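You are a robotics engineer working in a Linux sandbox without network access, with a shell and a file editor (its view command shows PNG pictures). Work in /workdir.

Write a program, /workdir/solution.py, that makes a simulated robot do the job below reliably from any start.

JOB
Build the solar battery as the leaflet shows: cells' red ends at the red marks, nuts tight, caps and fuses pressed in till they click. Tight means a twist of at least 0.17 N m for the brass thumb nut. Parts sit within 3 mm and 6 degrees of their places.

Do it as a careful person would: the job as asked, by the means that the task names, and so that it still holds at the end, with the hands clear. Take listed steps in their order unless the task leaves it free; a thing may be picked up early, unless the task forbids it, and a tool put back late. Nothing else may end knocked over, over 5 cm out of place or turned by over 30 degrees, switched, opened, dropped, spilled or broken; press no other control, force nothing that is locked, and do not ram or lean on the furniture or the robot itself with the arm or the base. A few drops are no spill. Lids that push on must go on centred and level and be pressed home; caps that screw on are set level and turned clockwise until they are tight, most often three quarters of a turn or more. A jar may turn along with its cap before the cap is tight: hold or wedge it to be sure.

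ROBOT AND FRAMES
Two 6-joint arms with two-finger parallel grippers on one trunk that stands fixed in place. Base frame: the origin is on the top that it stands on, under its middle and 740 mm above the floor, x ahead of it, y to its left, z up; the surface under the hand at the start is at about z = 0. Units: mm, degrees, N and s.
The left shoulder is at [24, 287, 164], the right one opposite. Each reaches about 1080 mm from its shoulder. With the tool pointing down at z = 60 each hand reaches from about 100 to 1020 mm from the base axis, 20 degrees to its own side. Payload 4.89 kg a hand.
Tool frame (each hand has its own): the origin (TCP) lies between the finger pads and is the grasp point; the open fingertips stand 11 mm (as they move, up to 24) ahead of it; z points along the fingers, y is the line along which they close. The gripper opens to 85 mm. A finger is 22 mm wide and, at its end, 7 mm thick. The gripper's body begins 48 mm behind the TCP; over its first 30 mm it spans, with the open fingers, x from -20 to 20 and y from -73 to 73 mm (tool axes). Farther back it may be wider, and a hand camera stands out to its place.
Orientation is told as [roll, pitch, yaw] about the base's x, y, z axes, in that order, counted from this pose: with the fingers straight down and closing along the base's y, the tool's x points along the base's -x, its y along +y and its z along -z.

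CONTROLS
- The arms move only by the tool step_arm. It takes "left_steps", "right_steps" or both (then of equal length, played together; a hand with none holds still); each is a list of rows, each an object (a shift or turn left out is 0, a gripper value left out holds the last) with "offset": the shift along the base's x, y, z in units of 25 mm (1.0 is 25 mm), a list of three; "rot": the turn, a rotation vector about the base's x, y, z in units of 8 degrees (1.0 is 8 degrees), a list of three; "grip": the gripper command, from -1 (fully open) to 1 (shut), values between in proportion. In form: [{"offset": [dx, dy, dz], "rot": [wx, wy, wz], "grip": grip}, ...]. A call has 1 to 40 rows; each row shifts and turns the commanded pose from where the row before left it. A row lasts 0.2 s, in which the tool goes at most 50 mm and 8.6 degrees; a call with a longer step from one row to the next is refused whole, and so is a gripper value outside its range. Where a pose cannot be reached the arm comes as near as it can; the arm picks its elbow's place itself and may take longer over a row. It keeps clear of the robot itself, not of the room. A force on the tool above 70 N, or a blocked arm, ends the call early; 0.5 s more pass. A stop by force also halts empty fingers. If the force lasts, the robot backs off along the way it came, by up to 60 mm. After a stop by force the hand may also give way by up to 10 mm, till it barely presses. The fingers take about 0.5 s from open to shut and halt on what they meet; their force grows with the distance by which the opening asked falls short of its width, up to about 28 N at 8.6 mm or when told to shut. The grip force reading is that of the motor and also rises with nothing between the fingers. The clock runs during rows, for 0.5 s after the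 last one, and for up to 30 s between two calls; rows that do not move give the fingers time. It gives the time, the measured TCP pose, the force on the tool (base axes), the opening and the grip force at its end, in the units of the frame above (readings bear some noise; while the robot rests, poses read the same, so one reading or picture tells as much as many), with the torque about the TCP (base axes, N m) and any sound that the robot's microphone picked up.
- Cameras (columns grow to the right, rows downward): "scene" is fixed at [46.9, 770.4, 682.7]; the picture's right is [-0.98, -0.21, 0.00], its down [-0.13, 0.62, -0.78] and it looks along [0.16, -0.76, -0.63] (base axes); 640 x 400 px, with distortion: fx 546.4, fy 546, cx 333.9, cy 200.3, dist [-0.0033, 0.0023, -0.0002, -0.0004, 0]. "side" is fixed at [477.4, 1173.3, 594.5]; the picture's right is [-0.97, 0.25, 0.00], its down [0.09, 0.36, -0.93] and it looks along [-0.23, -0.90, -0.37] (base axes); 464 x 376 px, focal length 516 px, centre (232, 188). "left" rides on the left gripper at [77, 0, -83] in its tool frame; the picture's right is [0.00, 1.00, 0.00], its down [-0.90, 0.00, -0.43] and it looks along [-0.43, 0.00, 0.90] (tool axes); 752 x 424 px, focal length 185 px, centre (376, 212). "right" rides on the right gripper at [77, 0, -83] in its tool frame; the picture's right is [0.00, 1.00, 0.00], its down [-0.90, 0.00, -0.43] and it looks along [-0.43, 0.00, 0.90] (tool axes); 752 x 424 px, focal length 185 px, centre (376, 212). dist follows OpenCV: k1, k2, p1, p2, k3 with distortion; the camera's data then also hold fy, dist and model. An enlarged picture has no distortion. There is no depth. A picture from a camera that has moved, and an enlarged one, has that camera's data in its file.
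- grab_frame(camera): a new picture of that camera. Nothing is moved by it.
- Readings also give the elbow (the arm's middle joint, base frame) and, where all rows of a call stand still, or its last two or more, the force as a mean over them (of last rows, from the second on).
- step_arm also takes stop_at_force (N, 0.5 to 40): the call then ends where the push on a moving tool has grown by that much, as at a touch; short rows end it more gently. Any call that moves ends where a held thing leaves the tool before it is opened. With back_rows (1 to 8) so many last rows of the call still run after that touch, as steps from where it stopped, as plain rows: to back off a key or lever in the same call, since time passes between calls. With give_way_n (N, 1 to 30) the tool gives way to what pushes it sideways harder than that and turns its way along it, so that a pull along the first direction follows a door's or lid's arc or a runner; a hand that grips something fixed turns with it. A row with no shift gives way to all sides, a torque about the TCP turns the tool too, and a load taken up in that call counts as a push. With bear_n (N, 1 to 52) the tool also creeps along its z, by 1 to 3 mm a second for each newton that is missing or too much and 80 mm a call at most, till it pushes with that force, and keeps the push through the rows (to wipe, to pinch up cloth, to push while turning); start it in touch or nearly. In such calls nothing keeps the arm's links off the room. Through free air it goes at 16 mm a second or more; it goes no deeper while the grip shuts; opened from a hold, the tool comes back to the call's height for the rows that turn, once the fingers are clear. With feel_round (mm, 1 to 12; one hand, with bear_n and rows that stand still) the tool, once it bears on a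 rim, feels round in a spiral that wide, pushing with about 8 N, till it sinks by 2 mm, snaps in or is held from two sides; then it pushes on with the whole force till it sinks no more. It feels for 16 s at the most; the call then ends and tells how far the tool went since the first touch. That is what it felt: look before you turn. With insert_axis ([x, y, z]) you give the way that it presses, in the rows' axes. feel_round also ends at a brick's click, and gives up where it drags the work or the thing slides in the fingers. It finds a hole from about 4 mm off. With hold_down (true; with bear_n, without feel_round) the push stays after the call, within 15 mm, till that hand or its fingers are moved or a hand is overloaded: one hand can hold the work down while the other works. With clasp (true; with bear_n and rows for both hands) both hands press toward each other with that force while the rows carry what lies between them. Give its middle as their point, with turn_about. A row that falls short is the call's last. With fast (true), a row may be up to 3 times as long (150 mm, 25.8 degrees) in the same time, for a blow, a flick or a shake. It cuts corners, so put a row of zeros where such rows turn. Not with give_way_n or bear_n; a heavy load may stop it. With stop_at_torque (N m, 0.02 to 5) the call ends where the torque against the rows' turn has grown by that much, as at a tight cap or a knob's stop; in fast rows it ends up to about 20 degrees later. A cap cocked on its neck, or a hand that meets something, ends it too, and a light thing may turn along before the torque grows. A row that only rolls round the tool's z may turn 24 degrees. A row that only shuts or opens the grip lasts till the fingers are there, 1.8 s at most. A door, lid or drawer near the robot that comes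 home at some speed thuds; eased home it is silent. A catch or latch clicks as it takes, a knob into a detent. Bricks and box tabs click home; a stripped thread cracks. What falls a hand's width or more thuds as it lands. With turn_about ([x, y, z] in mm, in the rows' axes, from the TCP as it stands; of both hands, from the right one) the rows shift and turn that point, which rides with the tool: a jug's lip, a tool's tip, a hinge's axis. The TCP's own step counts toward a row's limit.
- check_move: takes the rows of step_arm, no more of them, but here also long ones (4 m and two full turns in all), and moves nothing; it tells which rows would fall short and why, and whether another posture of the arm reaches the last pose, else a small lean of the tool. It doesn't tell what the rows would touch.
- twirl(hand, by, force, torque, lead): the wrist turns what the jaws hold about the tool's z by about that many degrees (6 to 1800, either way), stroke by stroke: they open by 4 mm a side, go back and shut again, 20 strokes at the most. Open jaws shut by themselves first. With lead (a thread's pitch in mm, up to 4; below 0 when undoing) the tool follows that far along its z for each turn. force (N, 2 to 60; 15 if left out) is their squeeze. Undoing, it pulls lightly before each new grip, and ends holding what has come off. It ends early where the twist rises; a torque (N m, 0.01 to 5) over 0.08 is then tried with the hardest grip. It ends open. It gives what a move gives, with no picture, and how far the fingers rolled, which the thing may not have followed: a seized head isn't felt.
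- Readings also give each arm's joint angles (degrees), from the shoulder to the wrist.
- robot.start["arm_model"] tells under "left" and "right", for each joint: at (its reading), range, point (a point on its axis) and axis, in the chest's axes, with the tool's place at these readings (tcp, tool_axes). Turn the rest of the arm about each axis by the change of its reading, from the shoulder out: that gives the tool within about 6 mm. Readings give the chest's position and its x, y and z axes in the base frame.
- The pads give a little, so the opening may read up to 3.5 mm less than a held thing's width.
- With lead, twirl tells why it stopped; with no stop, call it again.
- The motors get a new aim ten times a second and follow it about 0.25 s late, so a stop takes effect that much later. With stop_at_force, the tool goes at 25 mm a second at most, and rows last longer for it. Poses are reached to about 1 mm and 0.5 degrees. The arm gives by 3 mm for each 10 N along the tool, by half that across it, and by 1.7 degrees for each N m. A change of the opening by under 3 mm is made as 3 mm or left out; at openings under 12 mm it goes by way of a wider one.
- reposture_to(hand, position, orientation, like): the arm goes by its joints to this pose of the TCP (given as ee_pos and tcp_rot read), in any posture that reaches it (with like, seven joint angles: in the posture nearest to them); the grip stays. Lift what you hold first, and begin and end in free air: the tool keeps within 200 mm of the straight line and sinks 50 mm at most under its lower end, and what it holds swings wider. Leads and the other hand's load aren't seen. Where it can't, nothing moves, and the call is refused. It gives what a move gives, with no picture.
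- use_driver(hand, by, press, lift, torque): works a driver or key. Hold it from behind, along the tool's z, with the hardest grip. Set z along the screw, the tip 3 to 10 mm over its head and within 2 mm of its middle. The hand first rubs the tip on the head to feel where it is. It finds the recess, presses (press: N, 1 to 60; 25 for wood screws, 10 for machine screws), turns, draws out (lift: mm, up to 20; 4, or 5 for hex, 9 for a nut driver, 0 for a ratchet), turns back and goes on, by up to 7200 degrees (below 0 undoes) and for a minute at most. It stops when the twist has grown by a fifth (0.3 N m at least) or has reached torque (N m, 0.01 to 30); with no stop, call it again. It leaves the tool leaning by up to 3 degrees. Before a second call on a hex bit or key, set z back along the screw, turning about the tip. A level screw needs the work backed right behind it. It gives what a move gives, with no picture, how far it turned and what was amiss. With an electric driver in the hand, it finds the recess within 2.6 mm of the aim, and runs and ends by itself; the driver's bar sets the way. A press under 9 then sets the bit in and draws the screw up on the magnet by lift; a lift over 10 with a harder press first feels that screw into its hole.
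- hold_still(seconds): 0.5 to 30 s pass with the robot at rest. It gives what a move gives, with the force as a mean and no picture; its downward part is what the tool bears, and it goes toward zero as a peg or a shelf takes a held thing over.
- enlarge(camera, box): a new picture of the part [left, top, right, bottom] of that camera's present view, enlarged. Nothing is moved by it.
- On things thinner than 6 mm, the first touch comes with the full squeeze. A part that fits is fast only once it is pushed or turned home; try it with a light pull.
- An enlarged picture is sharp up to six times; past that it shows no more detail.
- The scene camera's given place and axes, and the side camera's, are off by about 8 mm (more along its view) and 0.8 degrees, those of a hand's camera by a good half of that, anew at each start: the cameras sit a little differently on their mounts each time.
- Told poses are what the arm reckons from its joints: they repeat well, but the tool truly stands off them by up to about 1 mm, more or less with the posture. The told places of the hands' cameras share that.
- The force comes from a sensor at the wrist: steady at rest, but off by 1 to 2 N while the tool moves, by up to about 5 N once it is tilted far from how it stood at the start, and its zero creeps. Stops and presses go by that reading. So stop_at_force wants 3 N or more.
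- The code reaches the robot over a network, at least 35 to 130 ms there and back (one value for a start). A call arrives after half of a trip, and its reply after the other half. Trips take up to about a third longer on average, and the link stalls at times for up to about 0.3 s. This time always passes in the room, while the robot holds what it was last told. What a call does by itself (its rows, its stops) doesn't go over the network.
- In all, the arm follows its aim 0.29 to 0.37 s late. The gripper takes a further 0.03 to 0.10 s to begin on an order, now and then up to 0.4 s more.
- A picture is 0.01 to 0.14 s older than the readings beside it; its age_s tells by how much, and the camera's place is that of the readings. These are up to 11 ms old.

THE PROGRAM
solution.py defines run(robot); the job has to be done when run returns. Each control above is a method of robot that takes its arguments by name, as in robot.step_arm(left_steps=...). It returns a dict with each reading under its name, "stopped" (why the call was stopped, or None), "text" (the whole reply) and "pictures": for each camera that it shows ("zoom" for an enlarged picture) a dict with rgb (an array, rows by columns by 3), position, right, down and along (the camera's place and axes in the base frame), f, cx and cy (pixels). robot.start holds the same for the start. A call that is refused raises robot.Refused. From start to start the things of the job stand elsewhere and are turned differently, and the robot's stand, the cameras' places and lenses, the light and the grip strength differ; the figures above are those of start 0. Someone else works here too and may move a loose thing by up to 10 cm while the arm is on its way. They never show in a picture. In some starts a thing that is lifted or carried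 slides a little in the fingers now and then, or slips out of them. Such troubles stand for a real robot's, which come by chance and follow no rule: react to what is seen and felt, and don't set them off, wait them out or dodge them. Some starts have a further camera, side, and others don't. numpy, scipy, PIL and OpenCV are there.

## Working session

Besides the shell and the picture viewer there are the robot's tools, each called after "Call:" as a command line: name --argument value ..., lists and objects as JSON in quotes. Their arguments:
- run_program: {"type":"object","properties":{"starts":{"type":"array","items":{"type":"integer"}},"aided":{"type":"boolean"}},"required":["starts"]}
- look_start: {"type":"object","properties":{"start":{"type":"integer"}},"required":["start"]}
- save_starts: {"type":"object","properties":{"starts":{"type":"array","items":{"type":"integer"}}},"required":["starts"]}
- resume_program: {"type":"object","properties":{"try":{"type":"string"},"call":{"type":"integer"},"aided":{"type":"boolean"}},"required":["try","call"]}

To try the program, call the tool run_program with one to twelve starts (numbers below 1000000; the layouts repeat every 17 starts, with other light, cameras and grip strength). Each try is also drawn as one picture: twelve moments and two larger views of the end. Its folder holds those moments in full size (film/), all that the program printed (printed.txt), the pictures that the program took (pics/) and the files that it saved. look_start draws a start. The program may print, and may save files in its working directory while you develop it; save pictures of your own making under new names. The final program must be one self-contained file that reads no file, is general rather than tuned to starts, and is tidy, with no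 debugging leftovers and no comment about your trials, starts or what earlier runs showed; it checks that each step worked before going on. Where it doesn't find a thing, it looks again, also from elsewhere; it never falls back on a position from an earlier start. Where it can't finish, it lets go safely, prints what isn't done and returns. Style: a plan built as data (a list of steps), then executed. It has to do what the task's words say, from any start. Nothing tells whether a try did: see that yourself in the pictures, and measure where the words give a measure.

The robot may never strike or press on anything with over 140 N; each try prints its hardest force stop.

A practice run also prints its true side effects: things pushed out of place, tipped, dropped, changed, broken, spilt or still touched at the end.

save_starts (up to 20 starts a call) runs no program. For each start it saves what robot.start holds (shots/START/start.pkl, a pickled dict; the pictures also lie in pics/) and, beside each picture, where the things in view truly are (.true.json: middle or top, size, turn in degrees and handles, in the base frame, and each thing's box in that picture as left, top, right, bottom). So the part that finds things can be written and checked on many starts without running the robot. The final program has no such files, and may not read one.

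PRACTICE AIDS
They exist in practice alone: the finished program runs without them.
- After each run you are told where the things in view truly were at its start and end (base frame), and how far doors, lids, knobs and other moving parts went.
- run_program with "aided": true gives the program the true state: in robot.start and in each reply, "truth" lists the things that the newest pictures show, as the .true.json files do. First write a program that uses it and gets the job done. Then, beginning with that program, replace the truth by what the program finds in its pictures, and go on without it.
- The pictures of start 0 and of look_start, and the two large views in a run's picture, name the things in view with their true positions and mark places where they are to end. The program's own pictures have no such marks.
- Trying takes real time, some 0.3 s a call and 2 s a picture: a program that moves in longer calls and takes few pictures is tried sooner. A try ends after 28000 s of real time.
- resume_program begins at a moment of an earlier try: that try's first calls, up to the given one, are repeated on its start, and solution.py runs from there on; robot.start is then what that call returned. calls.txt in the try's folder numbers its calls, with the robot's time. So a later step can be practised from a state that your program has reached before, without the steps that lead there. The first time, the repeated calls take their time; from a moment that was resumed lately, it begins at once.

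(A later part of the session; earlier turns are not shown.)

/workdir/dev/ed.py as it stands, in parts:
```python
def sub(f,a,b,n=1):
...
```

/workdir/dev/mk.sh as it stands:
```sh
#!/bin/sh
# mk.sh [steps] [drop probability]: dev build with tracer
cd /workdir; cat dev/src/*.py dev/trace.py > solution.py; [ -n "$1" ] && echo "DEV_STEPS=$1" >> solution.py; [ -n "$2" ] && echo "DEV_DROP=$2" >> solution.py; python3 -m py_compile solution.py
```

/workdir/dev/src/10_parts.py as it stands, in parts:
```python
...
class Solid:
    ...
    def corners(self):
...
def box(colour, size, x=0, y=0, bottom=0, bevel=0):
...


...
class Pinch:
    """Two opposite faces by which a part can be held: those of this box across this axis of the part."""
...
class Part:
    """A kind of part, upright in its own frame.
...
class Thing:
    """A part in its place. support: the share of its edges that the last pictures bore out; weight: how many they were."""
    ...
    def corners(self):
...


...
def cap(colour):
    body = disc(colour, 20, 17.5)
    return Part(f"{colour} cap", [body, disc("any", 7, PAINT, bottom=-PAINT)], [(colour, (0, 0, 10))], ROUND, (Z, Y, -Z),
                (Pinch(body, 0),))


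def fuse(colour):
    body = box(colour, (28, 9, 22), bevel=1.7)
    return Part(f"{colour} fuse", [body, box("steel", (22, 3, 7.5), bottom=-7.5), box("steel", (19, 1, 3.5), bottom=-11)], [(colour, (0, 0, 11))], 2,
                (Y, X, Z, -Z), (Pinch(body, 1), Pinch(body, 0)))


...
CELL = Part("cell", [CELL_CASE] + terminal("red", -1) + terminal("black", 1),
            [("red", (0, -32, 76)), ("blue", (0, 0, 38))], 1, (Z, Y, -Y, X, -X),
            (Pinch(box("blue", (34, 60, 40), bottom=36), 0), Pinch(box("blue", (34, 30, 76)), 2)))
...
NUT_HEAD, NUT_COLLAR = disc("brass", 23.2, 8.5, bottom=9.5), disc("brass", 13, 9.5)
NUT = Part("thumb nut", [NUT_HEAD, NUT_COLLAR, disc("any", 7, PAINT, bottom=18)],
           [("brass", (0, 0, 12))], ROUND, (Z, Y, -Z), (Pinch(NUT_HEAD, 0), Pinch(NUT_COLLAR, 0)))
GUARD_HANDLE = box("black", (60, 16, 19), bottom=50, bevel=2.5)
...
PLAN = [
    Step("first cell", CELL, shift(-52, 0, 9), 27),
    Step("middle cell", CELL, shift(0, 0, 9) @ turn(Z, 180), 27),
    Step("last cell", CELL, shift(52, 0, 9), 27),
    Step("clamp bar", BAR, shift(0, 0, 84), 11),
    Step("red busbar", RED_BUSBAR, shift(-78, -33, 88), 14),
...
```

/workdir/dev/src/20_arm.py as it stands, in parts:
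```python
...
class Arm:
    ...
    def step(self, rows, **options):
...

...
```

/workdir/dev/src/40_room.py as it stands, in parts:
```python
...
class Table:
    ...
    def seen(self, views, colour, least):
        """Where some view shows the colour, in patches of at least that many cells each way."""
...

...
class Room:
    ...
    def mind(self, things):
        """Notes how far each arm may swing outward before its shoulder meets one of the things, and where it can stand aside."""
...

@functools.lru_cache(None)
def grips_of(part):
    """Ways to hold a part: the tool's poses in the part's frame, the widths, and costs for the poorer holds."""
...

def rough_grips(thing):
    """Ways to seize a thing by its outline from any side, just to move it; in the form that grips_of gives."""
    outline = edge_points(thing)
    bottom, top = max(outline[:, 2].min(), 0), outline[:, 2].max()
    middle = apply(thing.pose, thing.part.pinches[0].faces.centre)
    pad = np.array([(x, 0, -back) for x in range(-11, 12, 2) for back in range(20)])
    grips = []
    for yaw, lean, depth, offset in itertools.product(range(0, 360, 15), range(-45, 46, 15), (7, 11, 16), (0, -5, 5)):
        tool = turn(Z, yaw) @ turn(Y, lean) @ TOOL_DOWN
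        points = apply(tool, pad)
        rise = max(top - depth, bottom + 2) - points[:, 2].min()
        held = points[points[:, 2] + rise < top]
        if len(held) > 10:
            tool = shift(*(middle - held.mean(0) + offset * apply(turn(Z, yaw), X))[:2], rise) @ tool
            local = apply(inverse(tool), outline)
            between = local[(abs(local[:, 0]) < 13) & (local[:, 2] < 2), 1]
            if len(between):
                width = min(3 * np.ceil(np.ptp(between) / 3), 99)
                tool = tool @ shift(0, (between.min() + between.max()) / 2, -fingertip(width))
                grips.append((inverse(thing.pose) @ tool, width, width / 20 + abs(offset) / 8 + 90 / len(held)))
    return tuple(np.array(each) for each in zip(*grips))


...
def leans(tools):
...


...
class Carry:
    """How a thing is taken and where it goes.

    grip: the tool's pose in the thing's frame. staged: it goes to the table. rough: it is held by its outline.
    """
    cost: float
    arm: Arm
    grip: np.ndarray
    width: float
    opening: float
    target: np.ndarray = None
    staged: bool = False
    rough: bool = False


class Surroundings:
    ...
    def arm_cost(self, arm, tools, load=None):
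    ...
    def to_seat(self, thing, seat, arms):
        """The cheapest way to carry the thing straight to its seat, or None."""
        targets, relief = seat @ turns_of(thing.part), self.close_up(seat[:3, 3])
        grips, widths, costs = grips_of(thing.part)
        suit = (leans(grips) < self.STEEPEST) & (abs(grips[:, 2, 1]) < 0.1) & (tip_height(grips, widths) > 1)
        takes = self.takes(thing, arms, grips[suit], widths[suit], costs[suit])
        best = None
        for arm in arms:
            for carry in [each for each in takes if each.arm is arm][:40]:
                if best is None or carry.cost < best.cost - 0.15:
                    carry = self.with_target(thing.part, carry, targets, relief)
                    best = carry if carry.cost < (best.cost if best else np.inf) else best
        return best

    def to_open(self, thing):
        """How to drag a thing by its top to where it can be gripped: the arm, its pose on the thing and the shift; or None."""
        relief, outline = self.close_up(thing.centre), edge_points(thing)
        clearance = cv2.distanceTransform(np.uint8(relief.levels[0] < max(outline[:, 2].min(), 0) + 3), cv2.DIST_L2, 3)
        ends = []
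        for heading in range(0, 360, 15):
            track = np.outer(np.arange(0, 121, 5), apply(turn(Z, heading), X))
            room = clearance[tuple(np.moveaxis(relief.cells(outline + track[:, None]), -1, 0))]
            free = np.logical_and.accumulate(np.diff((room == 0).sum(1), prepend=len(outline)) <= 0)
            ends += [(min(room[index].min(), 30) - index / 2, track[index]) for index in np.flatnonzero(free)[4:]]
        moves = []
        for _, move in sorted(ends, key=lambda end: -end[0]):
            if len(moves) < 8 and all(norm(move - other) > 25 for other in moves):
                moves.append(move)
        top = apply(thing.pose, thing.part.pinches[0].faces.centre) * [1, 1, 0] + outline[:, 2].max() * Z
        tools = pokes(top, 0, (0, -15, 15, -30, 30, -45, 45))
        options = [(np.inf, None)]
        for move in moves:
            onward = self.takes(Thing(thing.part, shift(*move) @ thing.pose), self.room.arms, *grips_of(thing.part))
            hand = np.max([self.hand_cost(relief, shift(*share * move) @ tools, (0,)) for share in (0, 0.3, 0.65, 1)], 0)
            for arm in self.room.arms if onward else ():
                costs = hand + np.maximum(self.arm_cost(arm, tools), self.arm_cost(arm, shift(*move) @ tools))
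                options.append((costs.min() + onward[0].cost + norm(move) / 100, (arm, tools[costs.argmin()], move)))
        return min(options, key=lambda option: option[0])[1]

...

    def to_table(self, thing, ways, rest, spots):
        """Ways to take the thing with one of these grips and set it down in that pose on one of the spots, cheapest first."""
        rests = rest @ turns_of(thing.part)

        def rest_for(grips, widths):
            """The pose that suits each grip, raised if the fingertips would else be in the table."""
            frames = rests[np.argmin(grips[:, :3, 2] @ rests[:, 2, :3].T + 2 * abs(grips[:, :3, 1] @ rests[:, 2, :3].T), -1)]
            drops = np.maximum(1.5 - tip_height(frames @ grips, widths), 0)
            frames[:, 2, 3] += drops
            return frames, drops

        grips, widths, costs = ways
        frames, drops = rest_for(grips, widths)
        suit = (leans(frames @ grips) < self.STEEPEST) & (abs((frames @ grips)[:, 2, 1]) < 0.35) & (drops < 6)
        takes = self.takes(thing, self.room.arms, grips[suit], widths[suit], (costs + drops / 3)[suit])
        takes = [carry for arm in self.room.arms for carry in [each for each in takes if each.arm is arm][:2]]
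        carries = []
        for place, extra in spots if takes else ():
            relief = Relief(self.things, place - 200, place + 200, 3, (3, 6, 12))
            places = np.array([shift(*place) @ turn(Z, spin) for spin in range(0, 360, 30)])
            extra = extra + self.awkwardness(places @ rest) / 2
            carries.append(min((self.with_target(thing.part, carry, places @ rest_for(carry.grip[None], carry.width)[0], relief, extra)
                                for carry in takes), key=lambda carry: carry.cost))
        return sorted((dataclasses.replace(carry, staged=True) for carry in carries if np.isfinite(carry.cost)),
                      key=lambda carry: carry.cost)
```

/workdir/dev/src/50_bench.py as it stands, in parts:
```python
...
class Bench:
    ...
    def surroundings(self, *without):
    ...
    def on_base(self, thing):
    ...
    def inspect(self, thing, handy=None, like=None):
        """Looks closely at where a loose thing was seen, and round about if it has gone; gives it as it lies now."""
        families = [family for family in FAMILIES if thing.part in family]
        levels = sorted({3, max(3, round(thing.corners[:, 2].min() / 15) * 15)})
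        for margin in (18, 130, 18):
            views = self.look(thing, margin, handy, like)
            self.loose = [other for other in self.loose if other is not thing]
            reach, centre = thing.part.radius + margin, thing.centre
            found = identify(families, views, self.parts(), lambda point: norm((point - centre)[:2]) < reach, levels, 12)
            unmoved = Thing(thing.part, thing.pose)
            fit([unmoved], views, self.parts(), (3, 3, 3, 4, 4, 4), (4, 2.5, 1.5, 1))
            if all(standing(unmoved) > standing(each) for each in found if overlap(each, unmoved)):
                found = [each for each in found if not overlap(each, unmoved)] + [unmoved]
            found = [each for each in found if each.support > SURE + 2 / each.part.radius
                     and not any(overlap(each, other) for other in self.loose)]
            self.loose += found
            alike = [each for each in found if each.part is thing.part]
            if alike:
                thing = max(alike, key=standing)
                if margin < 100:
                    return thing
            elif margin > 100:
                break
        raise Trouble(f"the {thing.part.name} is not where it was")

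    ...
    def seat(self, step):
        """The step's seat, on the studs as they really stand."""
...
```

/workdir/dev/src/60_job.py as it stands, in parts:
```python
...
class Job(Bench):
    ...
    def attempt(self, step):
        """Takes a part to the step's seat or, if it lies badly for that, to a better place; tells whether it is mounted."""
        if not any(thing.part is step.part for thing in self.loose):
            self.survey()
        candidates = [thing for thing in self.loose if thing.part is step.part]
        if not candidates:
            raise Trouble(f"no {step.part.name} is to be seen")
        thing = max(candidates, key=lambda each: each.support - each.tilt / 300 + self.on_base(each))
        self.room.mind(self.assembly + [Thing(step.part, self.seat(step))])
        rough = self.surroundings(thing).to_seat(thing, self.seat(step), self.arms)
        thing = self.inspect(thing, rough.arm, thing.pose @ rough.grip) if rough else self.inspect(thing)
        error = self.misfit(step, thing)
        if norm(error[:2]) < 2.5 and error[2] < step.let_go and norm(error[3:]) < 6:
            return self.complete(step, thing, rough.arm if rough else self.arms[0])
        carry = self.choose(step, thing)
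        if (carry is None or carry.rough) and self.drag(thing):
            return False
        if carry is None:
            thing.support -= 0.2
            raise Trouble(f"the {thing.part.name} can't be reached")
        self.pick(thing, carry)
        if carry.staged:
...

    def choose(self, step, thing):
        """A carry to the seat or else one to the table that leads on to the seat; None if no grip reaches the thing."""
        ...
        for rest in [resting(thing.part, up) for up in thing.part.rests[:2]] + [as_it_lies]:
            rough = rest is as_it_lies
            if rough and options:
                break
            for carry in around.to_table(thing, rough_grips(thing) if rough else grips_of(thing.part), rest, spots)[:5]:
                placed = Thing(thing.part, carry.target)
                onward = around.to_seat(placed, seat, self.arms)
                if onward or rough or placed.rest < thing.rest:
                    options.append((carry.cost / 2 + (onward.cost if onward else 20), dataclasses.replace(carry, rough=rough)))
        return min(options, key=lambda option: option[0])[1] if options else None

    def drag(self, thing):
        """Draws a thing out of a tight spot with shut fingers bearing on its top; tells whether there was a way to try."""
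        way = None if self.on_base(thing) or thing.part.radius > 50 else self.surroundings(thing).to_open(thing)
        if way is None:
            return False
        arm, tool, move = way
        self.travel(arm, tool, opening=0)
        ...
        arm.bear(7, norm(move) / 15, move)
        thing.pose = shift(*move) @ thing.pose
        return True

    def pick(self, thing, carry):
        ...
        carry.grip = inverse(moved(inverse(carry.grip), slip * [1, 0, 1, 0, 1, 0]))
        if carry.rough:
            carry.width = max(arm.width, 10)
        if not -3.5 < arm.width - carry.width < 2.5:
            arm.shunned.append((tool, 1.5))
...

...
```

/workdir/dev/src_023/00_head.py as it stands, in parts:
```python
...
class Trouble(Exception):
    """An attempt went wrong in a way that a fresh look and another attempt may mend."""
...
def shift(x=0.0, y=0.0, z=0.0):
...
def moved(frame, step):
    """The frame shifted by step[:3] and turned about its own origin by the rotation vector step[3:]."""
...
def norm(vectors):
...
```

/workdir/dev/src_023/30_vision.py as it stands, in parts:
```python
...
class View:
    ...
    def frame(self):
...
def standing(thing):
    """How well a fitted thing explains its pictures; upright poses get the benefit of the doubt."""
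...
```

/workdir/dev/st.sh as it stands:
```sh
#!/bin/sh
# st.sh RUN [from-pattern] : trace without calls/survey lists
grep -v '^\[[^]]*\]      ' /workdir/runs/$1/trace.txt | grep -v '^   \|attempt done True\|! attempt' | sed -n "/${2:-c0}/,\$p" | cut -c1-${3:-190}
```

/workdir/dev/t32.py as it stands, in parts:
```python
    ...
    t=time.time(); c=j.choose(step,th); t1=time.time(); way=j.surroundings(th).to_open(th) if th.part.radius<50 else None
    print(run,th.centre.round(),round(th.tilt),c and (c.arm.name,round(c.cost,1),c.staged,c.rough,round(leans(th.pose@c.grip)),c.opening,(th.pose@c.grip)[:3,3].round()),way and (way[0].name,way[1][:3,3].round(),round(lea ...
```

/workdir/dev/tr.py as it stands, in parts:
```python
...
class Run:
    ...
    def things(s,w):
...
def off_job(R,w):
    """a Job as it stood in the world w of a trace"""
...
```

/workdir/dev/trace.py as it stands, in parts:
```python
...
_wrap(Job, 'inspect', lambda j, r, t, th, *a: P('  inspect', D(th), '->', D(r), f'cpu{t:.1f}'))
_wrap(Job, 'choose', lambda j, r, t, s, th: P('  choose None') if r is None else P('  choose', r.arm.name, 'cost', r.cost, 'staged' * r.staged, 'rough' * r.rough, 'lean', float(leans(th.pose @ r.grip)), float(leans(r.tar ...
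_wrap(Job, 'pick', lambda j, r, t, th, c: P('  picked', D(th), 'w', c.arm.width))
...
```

```bash
cd /workdir/dev; python3 - <<'E'
from ed import sub
import re
J='60_job.py'; R='40_room.py'; Pp='10_parts.py'
sub('50_bench.py','if all(standing(unmoved) > standing(each) for each','if all(standing(unmoved) > 1.15 * standing(each) for each')
s=open('src/'+R).read()
a=s.index('def rough_grips(thing):'); b=s.index('@functools.lru_cache(None)\ndef hand_points')
s=s[:a]+s[b:]; open('src/'+R,'w').write(s)
sub(R,'''    grip: the tool's pose in the thing's frame. staged: it goes to the table. rough: it is held by its outline.
''','''    grip: the tool's pose in the thing's frame. staged: it goes to the table.
''')
sub(R,'''    staged: bool = False
    rough: bool = False
''','''    staged: bool = False
''')
sub(R,'''    def to_table(self, thing, ways, rest, spots):
        """Ways to take the thing with one of these grips and set it down in that pose on one of the spots, cheapest first."""''',
'''    def to_table(self, thing, rest, spots):
        """Ways to take the thing and set it down in that pose on one of the spots, the cheapest first."""''')
sub(R,'grips, widths, costs = ways\n','grips, widths, costs = grips_of(thing.part)\n')
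sub(R,'np.arange(0, 121, 5)','np.arange(0, 151, 5)')
sub(R,'''            for arm in self.room.arms if onward else ():
                costs = hand + np.maximum(self.arm_cost(arm, tools), self.arm_cost(arm, shift(*move) @ tools))
                options.append((costs.min() + onward[0].cost + norm(move) / 100, (arm, tools[costs.argmin()], move)))
''','''            extra = (onward[0].cost if onward else 15) + norm(move) / 100
            for arm in self.room.arms:
                costs = hand + np.maximum(self.arm_cost(arm, tools), self.arm_cost(arm, shift(*move) @ tools))
                options.append((costs.min() + extra, (arm, tools[costs.argmin()], move)))
''')
sub(J,'''        if (carry is None or carry.rough) and self.drag(thing):
            return False
        if carry is None:
            thing.support -= 0.2
            raise Trouble(f"the {thing.part.name} can't be reached")
''','''        if carry is None:
            self.drag(thing)
            return False
''')
sub(J,'''        """Draws a thing out of a tight spot with shut fingers bearing on its top; tells whether there was a way to try."""
        way = None if self.on_base(thing) or thing.part.radius > 50 else self.surroundings(thing).to_open(thing)
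        if way is None:
            return False
''','''        """Draws a thing out of a tight spot with shut fingers bearing on its top."""
        way = self.surroundings(thing).to_open(thing)
        if way is None:
            thing.support -= 0.2
            raise Trouble(f"the {thing.part.name} can't be reached")
''')
sub(J,'''        thing.pose = shift(*move) @ thing.pose
        return True
''','''        thing.pose = shift(*move) @ thing.pose
''')
sub(J,'''            rough = rest is as_it_lies
            if rough and options:
                break
            for carry in around.to_table(thing, rough_grips(thing) if rough else grips_of(thing.part), rest, spots)[:5]:
''','''            if rest is as_it_lies and options:
                break
            for carry in around.to_table(thing, rest, spots)[:5]:
''')
sub(J,'''                if onward or rough or placed.rest < thing.rest:
                    options.append((carry.cost / 2 + (onward.cost if onward else 20), dataclasses.replace(carry, rough=rough)))
''','''                if onward or rest is as_it_lies or placed.rest < thing.rest:
                    options.append((carry.cost / 2 + (onward.cost if onward else 20), carry))
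''')
sub(J,'''        if carry.rough:
            carry.width = max(arm.width, 10)
''','')
sub(Pp,'''                (Pinch(body, 0),))''','''                (Pinch(body, 0), Pinch(box(colour, (16, 16, 17.5)), 2)))''')
sub(Pp,'''    return Part(f"{colour} fuse", [body, box("steel", (22, 3, 7.5), bottom=-7.5), box("steel", (19, 1, 3.5), bottom=-11)], [(colour, (0, 0, 11))], 2,
                (Y, X, Z, -Z), (Pinch(body, 1), Pinch(body, 0)))''','''    blade = [box("steel", (22, 3, 7.5), bottom=-7.5), box("steel", (19, 1, 3.5), bottom=-11)]
    return Part(f"{colour} fuse", [body] + blade, [(colour, (0, 0, 11))], 2, (Y, X, Z, -Z),
                (Pinch(body, 1), Pinch(body, 0), Pinch(box(colour, (19, 4, 33), bottom=-11), 2)))''')
sub(Pp,'''ROUND, (Z, Y, -Z), (Pinch(NUT_HEAD, 0), Pinch(NUT_COLLAR, 0)))''','''ROUND, (Z, Y, -Z),
           (Pinch(NUT_HEAD, 0), Pinch(NUT_COLLAR, 0), Pinch(box("brass", (11, 11, 18)), 2)))''')
sub('/workdir/dev/trace.py'," 'rough' * r.rough,","")
E
sed -i 's/c.staged,c.rough,/c.staged,c.width,/' t32.py; python3 t32.py; cat > t36.py <<'E'
"""planner regression: every choose event of runs, with noise; chain until the seat is reached"""
from tr import *
import glob,time
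rng=np.random.default_rng(int(sys.argv[2]) if len(sys.argv)>2 else 0)
def chain(j,step,th,depth=5):
    out=[]
    for _ in range(depth):
        c=j.choose(step,th)
        if c is None:
            way=j.surroundings(th).to_open(th)
            if way is None: return out+['NONE']
            out.append(f'drag{norm(way[2]):.0f}/{leans(way[1]):.0f}'); th.pose=shift(*way[2])@th.pose
        elif c.staged: out.append(f'stage{c.cost:.1f}/w{c.width:.0f}'); th.pose=shift(z=-Thing(th.part,c.target).corners[:,2].min())@c.target
        else: return out+[f'seat{c.cost:.1f}']
    return out+['LOOP']
if __name__=='__main__':
  for d in sorted(glob.glob('/workdir/runs/'+sys.argv[1])):
    name=d.split('/')[-1]; R=Run(name); j=None; seen=set()
    for n,w in R.E:
        if n!='choose' or len(w['mounted']) in seen: continue
        seen.add(len(w['mounted'])); nm,p,q=w['loose'][-1]
        if j is None: j=off_job(R,w)
        A,j.loose=R.things(w); j.base=A[0]; j.mounted={next(s for s in PLAN if s.label==l):t for (l,_,_),t in zip(w['mounted'],A[1:])}
        th=j.loose[-1]; step=PLAN[len(j.mounted)]
        if th.part is not step.part or (th.part in (CELL,) and th.tilt<5): continue
        j.room.mind(j.assembly+[Thing(step.part,j.seat(step))])
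        th.pose=moved(th.pose,rng.normal(size=6)*[.7,.7,.4,1,1,2]); c0=th.centre; t0=th.tilt; t=time.time()
        r=chain(j,step,th)
        if len(r)>2 or not r[-1].startswith('seat') or 'drag' in r[0] or float(r[-1][4:])>8: print(name[9:],'L',int(name[9:])%17,step.label,c0.round(),round(t0),r,round(time.time()-t,1),flush=True)
E
(python3 t36.py '022_*' > o1.txt 2>&1 &); timeout 560 python3 t36.py '023_*' > o2.txt 2>&1; cat o1.txt o2.txt
```

```text
023_start131 [ 502. -205.    4.] 78 None ('right', array([ 500., -210.,   37.]), 0, array([  0., 145.,   0.])) 0.3 1.1
023_start131 [ 523. -199.    5.] 90 None ('right', array([ 522., -205.,   34.]), 0, array([-30.,  17.,   0.])) 0.2 1.2
023_start123 [ 448. -205.    5.] 90 None ('right', array([ 443., -202.,   34.]), 0, array([50.,  0.,  0.])) 0.3 1.1
022_start109 [495. 147.   4.] 90 ('left', np.float64(4.8), True, np.float64(33.0), 15, np.float64(49.0), array([496., 147.,  27.])) ('right', array([492., 152.,  33.]), 0, array([-12., -43.,   0.])) 0.7 1.0
022_start109 [190. 415.  11.] 85 ('left', np.float64(9.7), True, np.float64(18.0), 43, np.float64(26.0), array([197., 407.,  34.])) ('left', array([195., 410.,  48.]), 45, array([ -0., -40.,   0.])) 1.3 1.4
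023_start127 [ 403. -320.   11.] 2 ('right', np.float64(3.8), False, np.float64(18.0), 2, np.float64(26.0), array([ 452., -315.,   32.])) None 0.4 0.0
123 L 4 green fuse [ 449. -204.    4.] 92 ['drag50/15', 'stage7.5/w28', 'seat6.3'] 4.2
```

```bash
cd /workdir/dev; ps aux | grep t36 | head -3; time python3 t36.py '023_start13*'; cat o1.txt
```

```text
agent     8798  0.0  0.0   4320  2620 ?        S    19:50   0:00 grep t36
real	0m23.071s
user	0m22.216s
sys	0m1.140s
```

```bash
cd /workdir/dev; time ( (for s in 1 2; do python3 t36.py '022_*' $s; done > o1.txt 2>&1) & for s in 1 2; do python3 t36.py '023_*' $s; done > o2.txt 2>&1; wait); cat o1.txt o2.txt
```

```text
102 L 0 yellow fuse [ 486. -117.    6.] 90 ['seat8.2'] 0.8
123 L 4 green fuse [ 447. -205.    4.] 89 ['drag80/0', 'stage7.2/w33', 'seat6.3'] 2.8
123 L 4 green fuse [ 447. -205.    5.] 88 ['drag50/0', 'stage7.8/w28', 'seat6.3'] 4.9
real	3m43.835s
user	5m30.519s
sys	0m14.539s
```

```bash
cd /workdir
dev/mk.sh '[16,17]'
```

```text
(no output)
```

Call:
run_program --starts '[123,131,109,102,105,124]'

```text
start 123: the program ran to its end; ended at 310 s after 163 calls; force stops 0; side effects: none; picture: runs/024_start123/film.png
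truly, at the start (base frame, mm): battery base middle [428.0, -39.0, 51.0], turned 87.0 degrees; blue battery cell middle [450.0, 325.0, 52.0], turned -90.0 degrees; blue battery cell middle [450.0, 245.0, 52.0], turned -90.0 degrees; blue battery cell middle [450.0, 165.0, 52.0], turned -90.0 degrees; red busbar middle [325.0, 215.0, 11.0], turned 0.0 degrees; orange busbar middle [325.0, 335.0, 11.0], turned 0.0 degrees; orange busbar middle [332.0, 166.0, 11.0], turned -31.0 degrees; black busbar middle [325.0, 275.0, 11.0], turned 0.0 degrees; white clamp bar middle [365.0, -315.0, 11.0], turned 0.0 degrees; clear terminal guard middle [365.0, -425.0, 41.0], turned 0.0 degrees; brass thumb nut middle [147.0, 286.0, 9.0], turned 164.0 degrees; brass thumb nut middle [89.0, 171.0, 9.0], turned -37.0 degrees; brass thumb nut middle [202.0, 125.0, 10.0], turned -69.0 degrees; brass thumb nut middle [240.0, -260.0, 15.0], turned 90.0 degrees; brass thumb nut middle [292.0, -260.0, 15.0], turned 90.0 degrees; red post cap middle [344.0, -260.0, 16.0], turned 90.0 degrees
truly, at the end (base frame, mm): battery base middle [428.0, -39.0, 51.0], turned 87.0 degrees; blue battery cell middle [450.0, 325.0, 52.0], turned -90.0 degrees; blue battery cell middle [450.0, 245.0, 52.0], turned -90.0 degrees; blue battery cell middle [450.0, 165.0, 52.0], turned -90.0 degrees; red busbar middle [325.0, 215.0, 11.0], turned 0.0 degrees; orange busbar middle [325.0, 335.0, 11.0], turned 0.0 degrees; orange busbar middle [332.0, 166.0, 11.0], turned -31.0 degrees; black busbar middle [325.0, 275.0, 11.0], turned 0.0 degrees; white clamp bar middle [365.0, -315.0, 11.0], turned 0.0 degrees; clear terminal guard middle [365.0, -425.0, 41.0], turned 0.0 degrees; brass thumb nut middle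 [147.0, 286.0, 9.0], turned 164.0 degrees; brass thumb nut middle [89.0, 171.0, 9.0], turned -37.0 degrees; brass thumb nut middle [202.0, 125.0, 10.0], turned -69.0 degrees; brass thumb nut middle [240.0, -260.0, 15.0], turned 90.0 degrees; brass thumb nut middle [292.0, -260.0, 15.0], turned 90.0 degrees; red post cap middle [344.0, -260.0, 16.0], turned 90.0 degrees
The battery is built.
[c163] real 353 cpu 46 MB 158 robot 309.60

start 131: the program ran to its end; ended at 348 s after 192 calls; force stops 0; side effects: none; picture: runs/024_start131/film.png
truly, at the start (base frame, mm): battery base middle [390.0, -60.0, 51.0], turned -90.0 degrees; blue battery cell middle [450.0, 325.0, 52.0], turned -90.0 degrees; blue battery cell middle [450.0, 245.0, 52.0], turned -90.0 degrees; blue battery cell middle [426.0, 165.0, 52.0], turned -146.0 degrees; red busbar middle [355.0, 203.0, 11.0], turned 96.0 degrees; orange busbar middle [325.0, 335.0, 11.0], turned 0.0 degrees; orange busbar middle [286.0, 30.0, 5.0], turned 69.0 degrees; black busbar middle [325.0, 275.0, 11.0], turned 0.0 degrees; white clamp bar middle [365.0, -315.0, 11.0], turned 0.0 degrees; clear terminal guard middle [365.0, -425.0, 41.0], turned 0.0 degrees; brass thumb nut middle [160.0, 325.0, 9.0], turned 151.0 degrees; brass thumb nut middle [237.0, 293.0, 15.0], turned -158.0 degrees; brass thumb nut middle [162.0, 243.0, 9.0], turned -19.0 degrees; brass thumb nut middle [164.0, 175.0, 9.0], turned 39.0 degrees; brass thumb nut middle [240.0, -260.0, 15.0], turned 90.0 degrees; brass thumb nut middle [292.0, -260.0, 15.0], turned 90.0 degrees
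truly, at the end (base frame, mm): battery base middle [389.0, -60.0, 51.0], turned -90.0 degrees; blue battery cell middle [450.0, 325.0, 52.0], turned -90.0 degrees; blue battery cell middle [450.0, 245.0, 52.0], turned -90.0 degrees; blue battery cell middle [426.0, 165.0, 52.0], turned -146.0 degrees; red busbar middle [355.0, 203.0, 11.0], turned 96.0 degrees; orange busbar middle [325.0, 335.0, 11.0], turned 0.0 degrees; orange busbar middle [286.0, 30.0, 5.0], turned 69.0 degrees; black busbar middle [325.0, 275.0, 11.0], turned 0.0 degrees; white clamp bar middle [365.0, -315.0, 11.0], turned 0.0 degrees; clear terminal guard middle [365.0, -425.0, 41.0], turned 0.0 degrees; brass thumb nut middle [160.0, 325.0, 9.0], turned 151.0 degrees; brass thumb nut middle [237.0, 293.0, 15.0], turned -158.0 degrees; brass thumb nut middle [162.0, 243.0, 9.0], turned -19.0 degrees; brass thumb nut middle [164.0, 175.0, 9.0], turned 39.0 degrees; brass thumb nut middle [240.0, -260.0, 15.0], turned 90.0 degrees; brass thumb nut middle [292.0, -260.0, 15.0], turned 90.0 degrees
yellow fuse: the yellow fuse has been moved
The battery is built.
[c192] real 393 cpu 64 MB 158 robot 348.30

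start 109: the program ran to its end; ended at 270 s after 153 calls; force stops 0; side effects: none; picture: runs/024_start109/film.png
truly, at the start (base frame, mm): battery base middle [394.0, 256.0, 51.0], turned -91.0 degrees; blue battery cell middle [432.0, 616.0, 52.0], turned -86.0 degrees; blue battery cell middle [450.0, 545.0, 52.0], turned -90.0 degrees; blue battery cell middle [450.0, 465.0, 52.0], turned -90.0 degrees; red busbar middle [325.0, 515.0, 11.0], turned 0.0 degrees; orange busbar middle [325.0, 635.0, 11.0], turned 0.0 degrees; orange busbar middle [276.0, 335.0, 5.0], turned -143.0 degrees; black busbar middle [325.0, 575.0, 11.0], turned 0.0 degrees; white clamp bar middle [365.0, -15.0, 11.0], turned 0.0 degrees; clear terminal guard middle [365.0, -125.0, 41.0], turned 0.0 degrees; brass thumb nut middle [67.0, 605.0, 9.0], turned -108.0 degrees; brass thumb nut middle [159.0, 621.0, 9.0], turned 60.0 degrees; brass thumb nut middle [261.0, 530.0, 15.0], turned -64.0 degrees; brass thumb nut middle [190.0, 415.0, 11.0], turned 122.0 degrees; brass thumb nut middle [240.0, 40.0, 15.0], turned 90.0 degrees; brass thumb nut middle [292.0, 40.0, 15.0], turned 90.0 degrees
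truly, at the end (base frame, mm): battery base middle [394.0, 256.0, 51.0], turned -92.0 degrees; blue battery cell middle [432.0, 616.0, 52.0], turned -86.0 degrees; blue battery cell middle [450.0, 545.0, 52.0], turned -90.0 degrees; blue battery cell middle [450.0, 465.0, 52.0], turned -90.0 degrees; red busbar middle [325.0, 515.0, 11.0], turned 0.0 degrees; orange busbar middle [325.0, 635.0, 11.0], turned 0.0 degrees; orange busbar middle [276.0, 335.0, 5.0], turned -143.0 degrees; black busbar middle [325.0, 575.0, 11.0], turned 0.0 degrees; white clamp bar middle [365.0, -15.0, 11.0], turned 0.0 degrees; clear terminal guard middle [365.0, -125.0, 41.0], turned 0.0 degrees; brass thumb nut middle [67.0, 605.0, 9.0], turned -108.0 degrees; brass thumb nut middle [159.0, 621.0, 9.0], turned 60.0 degrees; brass thumb nut middle [261.0, 530.0, 15.0], turned -64.0 degrees; brass thumb nut middle [190.0, 415.0, 11.0], turned 122.0 degrees; brass thumb nut middle [240.0, 40.0, 15.0], turned 90.0 degrees; brass thumb nut middle [292.0, 40.0, 15.0], turned 90.0 degrees
The battery is built.
[c153] real 275 cpu 37 MB 137 robot 270.10

start 102: the program ran to its end; ended at 442 s after 231 calls; force stops 0; side effects: none; picture: runs/024_start102/film.png
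truly, at the start (base frame, mm): battery base middle [342.0, -47.0, 51.0], turned -96.0 degrees; blue battery cell middle [435.0, 349.0, 52.0], turned 86.0 degrees; blue battery cell middle [450.0, 245.0, 52.0], turned -90.0 degrees; blue battery cell middle [450.0, 165.0, 52.0], turned -90.0 degrees; red busbar middle [325.0, 215.0, 11.0], turned 0.0 degrees; orange busbar middle [325.0, 335.0, 11.0], turned 0.0 degrees; orange busbar middle [337.0, 154.0, 11.0], turned 6.0 degrees; black busbar middle [325.0, 275.0, 11.0], turned 0.0 degrees; white clamp bar middle [365.0, -315.0, 11.0], turned 0.0 degrees; clear terminal guard middle [365.0, -425.0, 41.0], turned 0.0 degrees; brass thumb nut middle [260.0, 326.0, 15.0], turned -39.0 degrees; brass thumb nut middle [70.0, 267.0, 9.0], turned 64.0 degrees; brass thumb nut middle [111.0, 156.0, 9.0], turned -176.0 degrees; brass thumb nut middle [122.0, 37.0, 9.0], turned 62.0 degrees; brass thumb nut middle [152.0, -227.0, 9.0], turned -120.0 degrees; brass thumb nut middle [292.0, -260.0, 15.0], turned 90.0 degrees
truly, at the end (base frame, mm): battery base middle [342.0, -47.0, 51.0], turned -96.0 degrees; blue battery cell middle [435.0, 349.0, 52.0], turned 86.0 degrees; blue battery cell middle [450.0, 245.0, 52.0], turned -90.0 degrees; blue battery cell middle [450.0, 165.0, 52.0], turned -90.0 degrees; red busbar middle [325.0, 215.0, 11.0], turned 0.0 degrees; orange busbar middle [325.0, 335.0, 11.0], turned 0.0 degrees; orange busbar middle [337.0, 154.0, 11.0], turned 6.0 degrees; black busbar middle [325.0, 275.0, 11.0], turned 0.0 degrees; white clamp bar middle [365.0, -315.0, 11.0], turned 0.0 degrees; clear terminal guard middle [365.0, -425.0, 41.0], turned 0.0 degrees; brass thumb nut middle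 [260.0, 326.0, 15.0], turned -39.0 degrees; brass thumb nut middle [70.0, 267.0, 9.0], turned 64.0 degrees; brass thumb nut middle [111.0, 156.0, 9.0], turned -176.0 degrees; brass thumb nut middle [122.0, 37.0, 9.0], turned 62.0 degrees; brass thumb nut middle [152.0, -227.0, 9.0], turned -120.0 degrees; brass thumb nut middle [292.0, -260.0, 15.0], turned 90.0 degrees
green fuse: what was held has slipped out
yellow fuse: the yellow fuse has been moved
The battery is built.
[c231] real 460 cpu 60 MB 158 robot 441.80

start 105: the program ran to its end; ended at 242 s after 144 calls; force stops 0; side effects: none; picture: runs/024_start105/film.png
truly, at the start (base frame, mm): battery base middle [349.0, -32.0, 51.0], turned 153.0 degrees; blue battery cell middle [450.0, 325.0, 52.0], turned -90.0 degrees; blue battery cell middle [450.0, 245.0, 52.0], turned -90.0 degrees; blue battery cell middle [450.0, 165.0, 52.0], turned -90.0 degrees; red busbar middle [342.0, 198.0, 11.0], turned 16.0 degrees; orange busbar middle [325.0, 335.0, 11.0], turned 0.0 degrees; orange busbar middle [325.0, 155.0, 11.0], turned 0.0 degrees; black busbar middle [325.0, 275.0, 11.0], turned 0.0 degrees; white clamp bar middle [365.0, -315.0, 11.0], turned 0.0 degrees; clear terminal guard middle [365.0, -425.0, 41.0], turned 0.0 degrees; brass thumb nut middle [55.0, 278.0, 9.0], turned 120.0 degrees; brass thumb nut middle [110.0, 255.0, 9.0], turned -79.0 degrees; brass thumb nut middle [172.0, 131.0, 9.0], turned 13.0 degrees; brass thumb nut middle [255.0, 178.0, 15.0], turned -77.0 degrees; brass thumb nut middle [180.0, -224.0, 9.0], turned 158.0 degrees; brass thumb nut middle [275.0, -251.0, 15.0], turned 153.0 degrees
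truly, at the end (base frame, mm): battery base middle [349.0, -32.0, 51.0], turned 153.0 degrees; blue battery cell middle [450.0, 325.0, 52.0], turned -90.0 degrees; blue battery cell middle [450.0, 245.0, 52.0], turned -90.0 degrees; blue battery cell middle [450.0, 165.0, 52.0], turned -90.0 degrees; red busbar middle [342.0, 198.0, 11.0], turned 16.0 degrees; orange busbar middle [325.0, 335.0, 11.0], turned 0.0 degrees; orange busbar middle [325.0, 155.0, 11.0], turned 0.0 degrees; black busbar middle [325.0, 275.0, 11.0], turned 0.0 degrees; white clamp bar middle [365.0, -315.0, 11.0], turned 0.0 degrees; clear terminal guard middle [365.0, -425.0, 41.0], turned 0.0 degrees; brass thumb nut middle [55.0, 278.0, 9.0], turned 120.0 degrees; brass thumb nut middle [110.0, 255.0, 9.0], turned -79.0 degrees; brass thumb nut middle [172.0, 131.0, 9.0], turned 13.0 degrees; brass thumb nut middle [255.0, 178.0, 15.0], turned -77.0 degrees; brass thumb nut middle [180.0, -224.0, 9.0], turned 158.0 degrees; brass thumb nut middle [275.0, -251.0, 15.0], turned 154.0 degrees
The battery is built.
[c144] real 281 cpu 40 MB 157 robot 242.00

start 124: the program ran to its end; ended at 369 s after 194 calls; force stops 0; side effects: none; picture: runs/024_start124/film.png
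truly, at the start (base frame, mm): battery base middle [399.0, 55.0, 51.0], turned -91.0 degrees; blue battery cell middle [427.0, 433.0, 52.0], turned 87.0 degrees; blue battery cell middle [450.0, 345.0, 52.0], turned -90.0 degrees; blue battery cell middle [450.0, 265.0, 52.0], turned -90.0 degrees; red busbar middle [354.0, 259.0, 11.0], turned -135.0 degrees; orange busbar middle [325.0, 435.0, 11.0], turned 0.0 degrees; orange busbar middle [284.0, 139.0, 5.0], turned -142.0 degrees; black busbar middle [325.0, 375.0, 11.0], turned 0.0 degrees; white clamp bar middle [365.0, -215.0, 11.0], turned 0.0 degrees; clear terminal guard middle [365.0, -325.0, 41.0], turned 0.0 degrees; brass thumb nut middle [188.0, 457.0, 11.0], turned 74.0 degrees; brass thumb nut middle [259.0, 393.0, 15.0], turned 146.0 degrees; brass thumb nut middle [139.0, 240.0, 9.0], turned 16.0 degrees; brass thumb nut middle [182.0, 193.0, 9.0], turned -173.0 degrees; brass thumb nut middle [163.0, -128.0, 9.0], turned 67.0 degrees; brass thumb nut middle [292.0, -160.0, 15.0], turned 90.0 degrees
truly, at the end (base frame, mm): battery base middle [399.0, 55.0, 51.0], turned -91.0 degrees; blue battery cell middle [427.0, 433.0, 52.0], turned 87.0 degrees; blue battery cell middle [450.0, 345.0, 52.0], turned -90.0 degrees; blue battery cell middle [450.0, 265.0, 52.0], turned -90.0 degrees; red busbar middle [354.0, 259.0, 11.0], turned -135.0 degrees; orange busbar middle [325.0, 435.0, 11.0], turned 0.0 degrees; orange busbar middle [284.0, 139.0, 5.0], turned -142.0 degrees; black busbar middle [325.0, 375.0, 11.0], turned 0.0 degrees; white clamp bar middle [365.0, -215.0, 11.0], turned 0.0 degrees; clear terminal guard middle [365.0, -325.0, 41.0], turned 0.0 degrees; brass thumb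 nut middle [188.0, 457.0, 11.0], turned 74.0 degrees; brass thumb nut middle [259.0, 393.0, 15.0], turned 146.0 degrees; brass thumb nut middle [139.0, 240.0, 9.0], turned 16.0 degrees; brass thumb nut middle [182.0, 193.0, 9.0], turned -173.0 degrees; brass thumb nut middle [163.0, -128.0, 9.0], turned 67.0 degrees; brass thumb nut middle [292.0, -160.0, 15.0], turned 90.0 degrees
The battery is built.
[c194] real 397 cpu 52 MB 158 robot 368.80
```

```bash
cd /workdir; for s in 123 131 109 102 124; do echo "## $s"; dev/st.sh 024_start$s 'survey' 150 | grep -v 'line_up\|check\|survey\|picked\|== ' ; done; grep -B5 'drag' runs/024_start123/trace.txt runs/024_start131/trace.txt -h | cut -c1-170; grep -B7 -A1 'left the tool' runs/024_start102/trace.txt | cut -c1-170
```

```text
## 123
[c86 v26]   inspect green fuse(447.6,-205.3,4.3 t90 y-127 q0.64) -> green fuse(447.2,-205.2,6.4 t90 y-127 q0.71) cpu2.0
[c86 v26]   choose None
[c92 v26]   drag None green fuse(312.2,-205.2,6.4 t90 y-127 q0.71) cpu1.1
[c92 v26] attempt done False cpu37
[c99 v28]   inspect green fuse(312.2,-205.2,6.4 t90 y-127 q0.71) -> green fuse(312.6,-204.2,5.6 t90 y-128 q0.76) cpu1.3
[c99 v28]   choose right cost 8.02  lean 44.97 44.99 open 36.00 to [386.8,-145.8,83.9] cpu0.9
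[c133 v34]   inspect yellow fuse(493.1,-259.1,22.7 t5 y91 q0.77) -> yellow fuse(491.9,-259.6,22.8 t0 y90 q0.74) cpu3.2
[c133 v34]   choose right cost 0.07  lean 0.12 0.01 open 25.00 to [469.,68.4,84.1] cpu0.4
[c163 v38] real 353 cpu 46 MB 158 robot 309.60
## 131
[c86 v26]   inspect green fuse(447.8,-258.1,22.9 t0 y90 q0.72) -> green fuse(447.0,-259.5,22.5 t0 y90 q0.58) cpu0.8
[c86 v26]   choose right cost 0.06  lean 0.01 0.09 open 25.00 to [426.5,49.6,84.2] cpu0.4
[c120 v32]   inspect yellow fuse(501.3,-204.1,5.5 t90 y-19 q0.69) -> yellow fuse(501.5,-204.9,4.9 t90 y-20 q0.64) cpu2.5
[c120 v32]   choose right cost 9.94 staged lean 44.98 45.00 open 36.00 to [195.2,-142.8,4.5] cpu0.7
[c124 v33]   ! pick the yellow fuse has been moved
[c143 v39]   inspect yellow fuse(502.3,-205.4,4.8 t90 y-20 q0.01) -> yellow fuse(501.2,-120.3,5.3 t90 y-21 q0.65) cpu8.4
[c143 v39]   choose right cost 2.77 staged lean 0.02 0.00 open 49.00 to [195.2,-37.2,4.5] cpu1.1
[c155 v40] attempt done False cpu10
[c162 v42]   inspect yellow fuse(200.3,-39.6,5.1 t90 y60 q0.70) -> yellow fuse(200.1,-39.1,6.4 t90 y60 q0.68) cpu3.8
[c162 v42]   choose right cost 6.24  lean 45.01 44.91 open 44.00 to [353.7,-168.5,83.9] cpu3.0
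[c192 v46] real 393 cpu 64 MB 158 robot 348.30
## 109
[c74 v22]   inspect green fuse(448.4,39.6,22.6 t0 y89 q0.71) -> green fuse(448.1,39.7,22.3 t2 y89 q0.78) cpu1.1
[c74 v22]   choose left cost 0.32  lean 2.16 0.11 open 25.00 to [433.,364.2,84.3] cpu0.3
[c102 v28]   inspect yellow fuse(495.9,146.7,2.3 t90 y-149 q0.66) -> yellow fuse(494.8,146.9,3.8 t90 y-151 q0.78) cpu3.7
[c102 v28]   choose left cost 4.48 staged lean 14.99 15.00 open 49.00 to [195.2,157.2,4.5] cpu0.7
[c114 v29] attempt done False cpu5
[c121 v31]   inspect yellow fuse(200.1,160.1,3.7 t90 y120 q0.78) -> yellow fuse(200.1,161.2,4.5 t90 y120 q0.74) cpu3.0
[c121 v31]   choose left cost 6.25  lean 45.02 45.00 open 44.00 to [355.8,148.2,84.] cpu1.9
[c153 v36] real 275 cpu 37 MB 137 robot 270.10
## 102
[c86 v26]   inspect green fuse(474.7,-193.2,6.2 t90 y72 q0.68) -> green fuse(475.5,-193.0,5.4 t90 y72 q0.74) cpu1.2
[c86 v26]   choose right cost 4.17 staged lean 0.02 0.00 open 49.00 to [182.8,-164.8,4.5] cpu0.8
[c96 v27]   seek green fuse(391.4,-162.0,128.1 t90 y111 q0.69)
[c104 v29]   inspect green fuse(391.4,-162.0,88.9 t90 y111 q0.69) -> green fuse(425.2,-147.0,5.8 t90 y87 q0.74) cpu1.4
[c104 v29]   seek done 19
[c112 v31]   inspect green fuse(425.2,-147.0,5.8 t90 y87 q0.74) -> green fuse(423.9,-148.1,6.3 t90 y86 q0.62) cpu1.8
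[c112 v31]   choose right cost 8.10  lean 29.99 60.03 open 44.00 to [389.9,56.9,84.1] cpu0.8
[c157 v38]   inspect yellow fuse(485.8,-117.3,6.9 t90 y26 q0.66) -> yellow fuse(485.6,-117.2,5.5 t90 y25 q0.74) cpu2.0
[c157 v38]   choose right cost 2.29 staged lean 0.02 0.00 open 44.00 to [157.2,-104.8,4.5] cpu0.9
[c169 v39] attempt done False cpu3
[c178 v41]   inspect yellow fuse(160.1,-99.4,5.5 t90 y150 q0.68) -> yellow fuse(160.5,-98.3,5.4 t90 y150 q0.78) cpu2.1
[c178 v41]   choose left cost 6.24  lean 45.01 44.82 open 44.00 to [294.3,-152.7,84.5] cpu1.2
[c182 v42]   ! pick the yellow fuse has been moved
[c201 v48]   inspect yellow fuse(160.0,-97.9,5.1 t90 y150 q0.03) -> yellow fuse(165.7,-173.7,5.6 t90 y155 q0.76) cpu6.0
[c201 v48]   choose left cost 6.24  lean 45.01 44.82 open 44.00 to [294.3,-152.7,84.5] cpu1.9
[c231 v52] real 460 cpu 60 MB 158 robot 441.80
## 124
[c86 v26]   inspect green fuse(437.1,-118.9,9.4 t90 y-175 q0.63) -> green fuse(436.7,-119.7,9.6 t109 y-176 q0.78) cpu3.1
[c86 v26]   choose right cost 6.96 staged lean 11.31 30.00 open 44.00 to [137.2,-24.8,6.8] cpu0.9
[c98 v27] attempt done False cpu38
[c107 v29]   inspect green fuse(140.4,-20.3,5.7 t90 y150 q0.82) -> green fuse(140.8,-20.2,4.4 t90 y150 q0.86) cpu0.5
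[c107 v29]   choose left cost 6.22  lean 45.00 44.96 open 44.00 to [436.5,163.9,84.1] cpu0.8
[c143 v35]   inspect yellow fuse(503.6,-115.1,9.3 t107 y161 q0.73) -> yellow fuse(503.3,-115.1,9.1 t107 y161 q0.79) cpu4.5
[c143 v35]   choose right cost 8.84 staged lean 28.54 45.00 open 44.00 to [197.2,55.2,5.1] cpu1.1
[c155 v36] attempt done False cpu6
[c164 v38]   inspect yellow fuse(199.7,59.8,5.1 t90 y150 q0.56) -> yellow fuse(200.1,60.6,5.1 t90 y150 q0.78) cpu3.9
[c164 v38]   choose left cost 6.25  lean 44.99 45.06 open 44.00 to [362.1,-53.3,83.5] cpu1.0
[c194 v42] real 397 cpu 52 MB 158 robot 368.80
[c88 v26]      r step_ 12  [442.9,-203.3,147.3] [0.,0.2,90.] F [0.3,-0.5,0.2] w 0.00
[c89 v26]      r step_ 21 {'stop_at_force': 6} [443.3,-202.6,45.] [0.,0.2,90.] F [0.4,0.1,0.7] w 0.00
[c90 v26]      r step_ 10 {'stop_at_force': 4} [443.,-201.8,32.9] [0.,0.2,90.] F [0.,0.2,1.1] w 0.00 stopped in row 10 (right hand): FORCE; the commanded pose now lies on
[c91 v26]      r step_ 5 {'bear_n': 7} [443.,-201.8,32.8] [0.,0.2,90.] F [-1.7,-0.2,6.5] w 0.00
[c92 v26]      r step_ 40 {'bear_n': 7} [308.8,-201.4,32.7] [-0.2,-0.2,90.] F [2.5,-0.1,7.] w 0.00
[c92 v26]   drag None green fuse(312.2,-205.2,6.4 t90 y-127 q0.71) cpu1.1
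[c86 v26]   choose right cost 4.17 staged lean 0.02 0.00 open 49.00 to [182.8,-164.8,4.5] cpu0.8
[c88 v26]      r step_ 24  [476.,-193.2,147.7] [0.,-0.3,-107.5] F [0.3,-0.3,0.5] w 49.30
[c89 v26]      r step_ 21 {'stop_at_force': 8} [476.2,-193.4,46.7] [0.,-0.3,-107.5] F [0.2,0.2,1.1] w 49.30
[c91 v27]      r step_ 5 {'stop_at_force': 6} [475.6,-192.2,26.4] [-0.5,-0.9,-107.] F [0.,0.5,0.7] w 49.30
[c92 v27]      r step_ 1  [475.6,-192.1,26.6] [-0.5,-0.9,-107.] F [0.1,0.3,1.] w 32.00
[c92 v27]   picked green fuse(475.6,-192.3,4.9 t90 y73 q0.69) w 32.00
[c93 v27]      r step_ 7  [475.7,-192.3,149.9] [-0.3,-0.9,-107.] F [0.1,-0.1,-0.2] w 32.00
[c95 v27]      r step_ 24  [391.5,-161.9,149.8] [-0.4,-0.5,-68.6] F [0.1,-0.4,0.8] w 0.00 stopped in row 7 (right hand): the held thing left the tool; the commanded pose 
[c95 v27]   ! attempt what was held has slipped out
```

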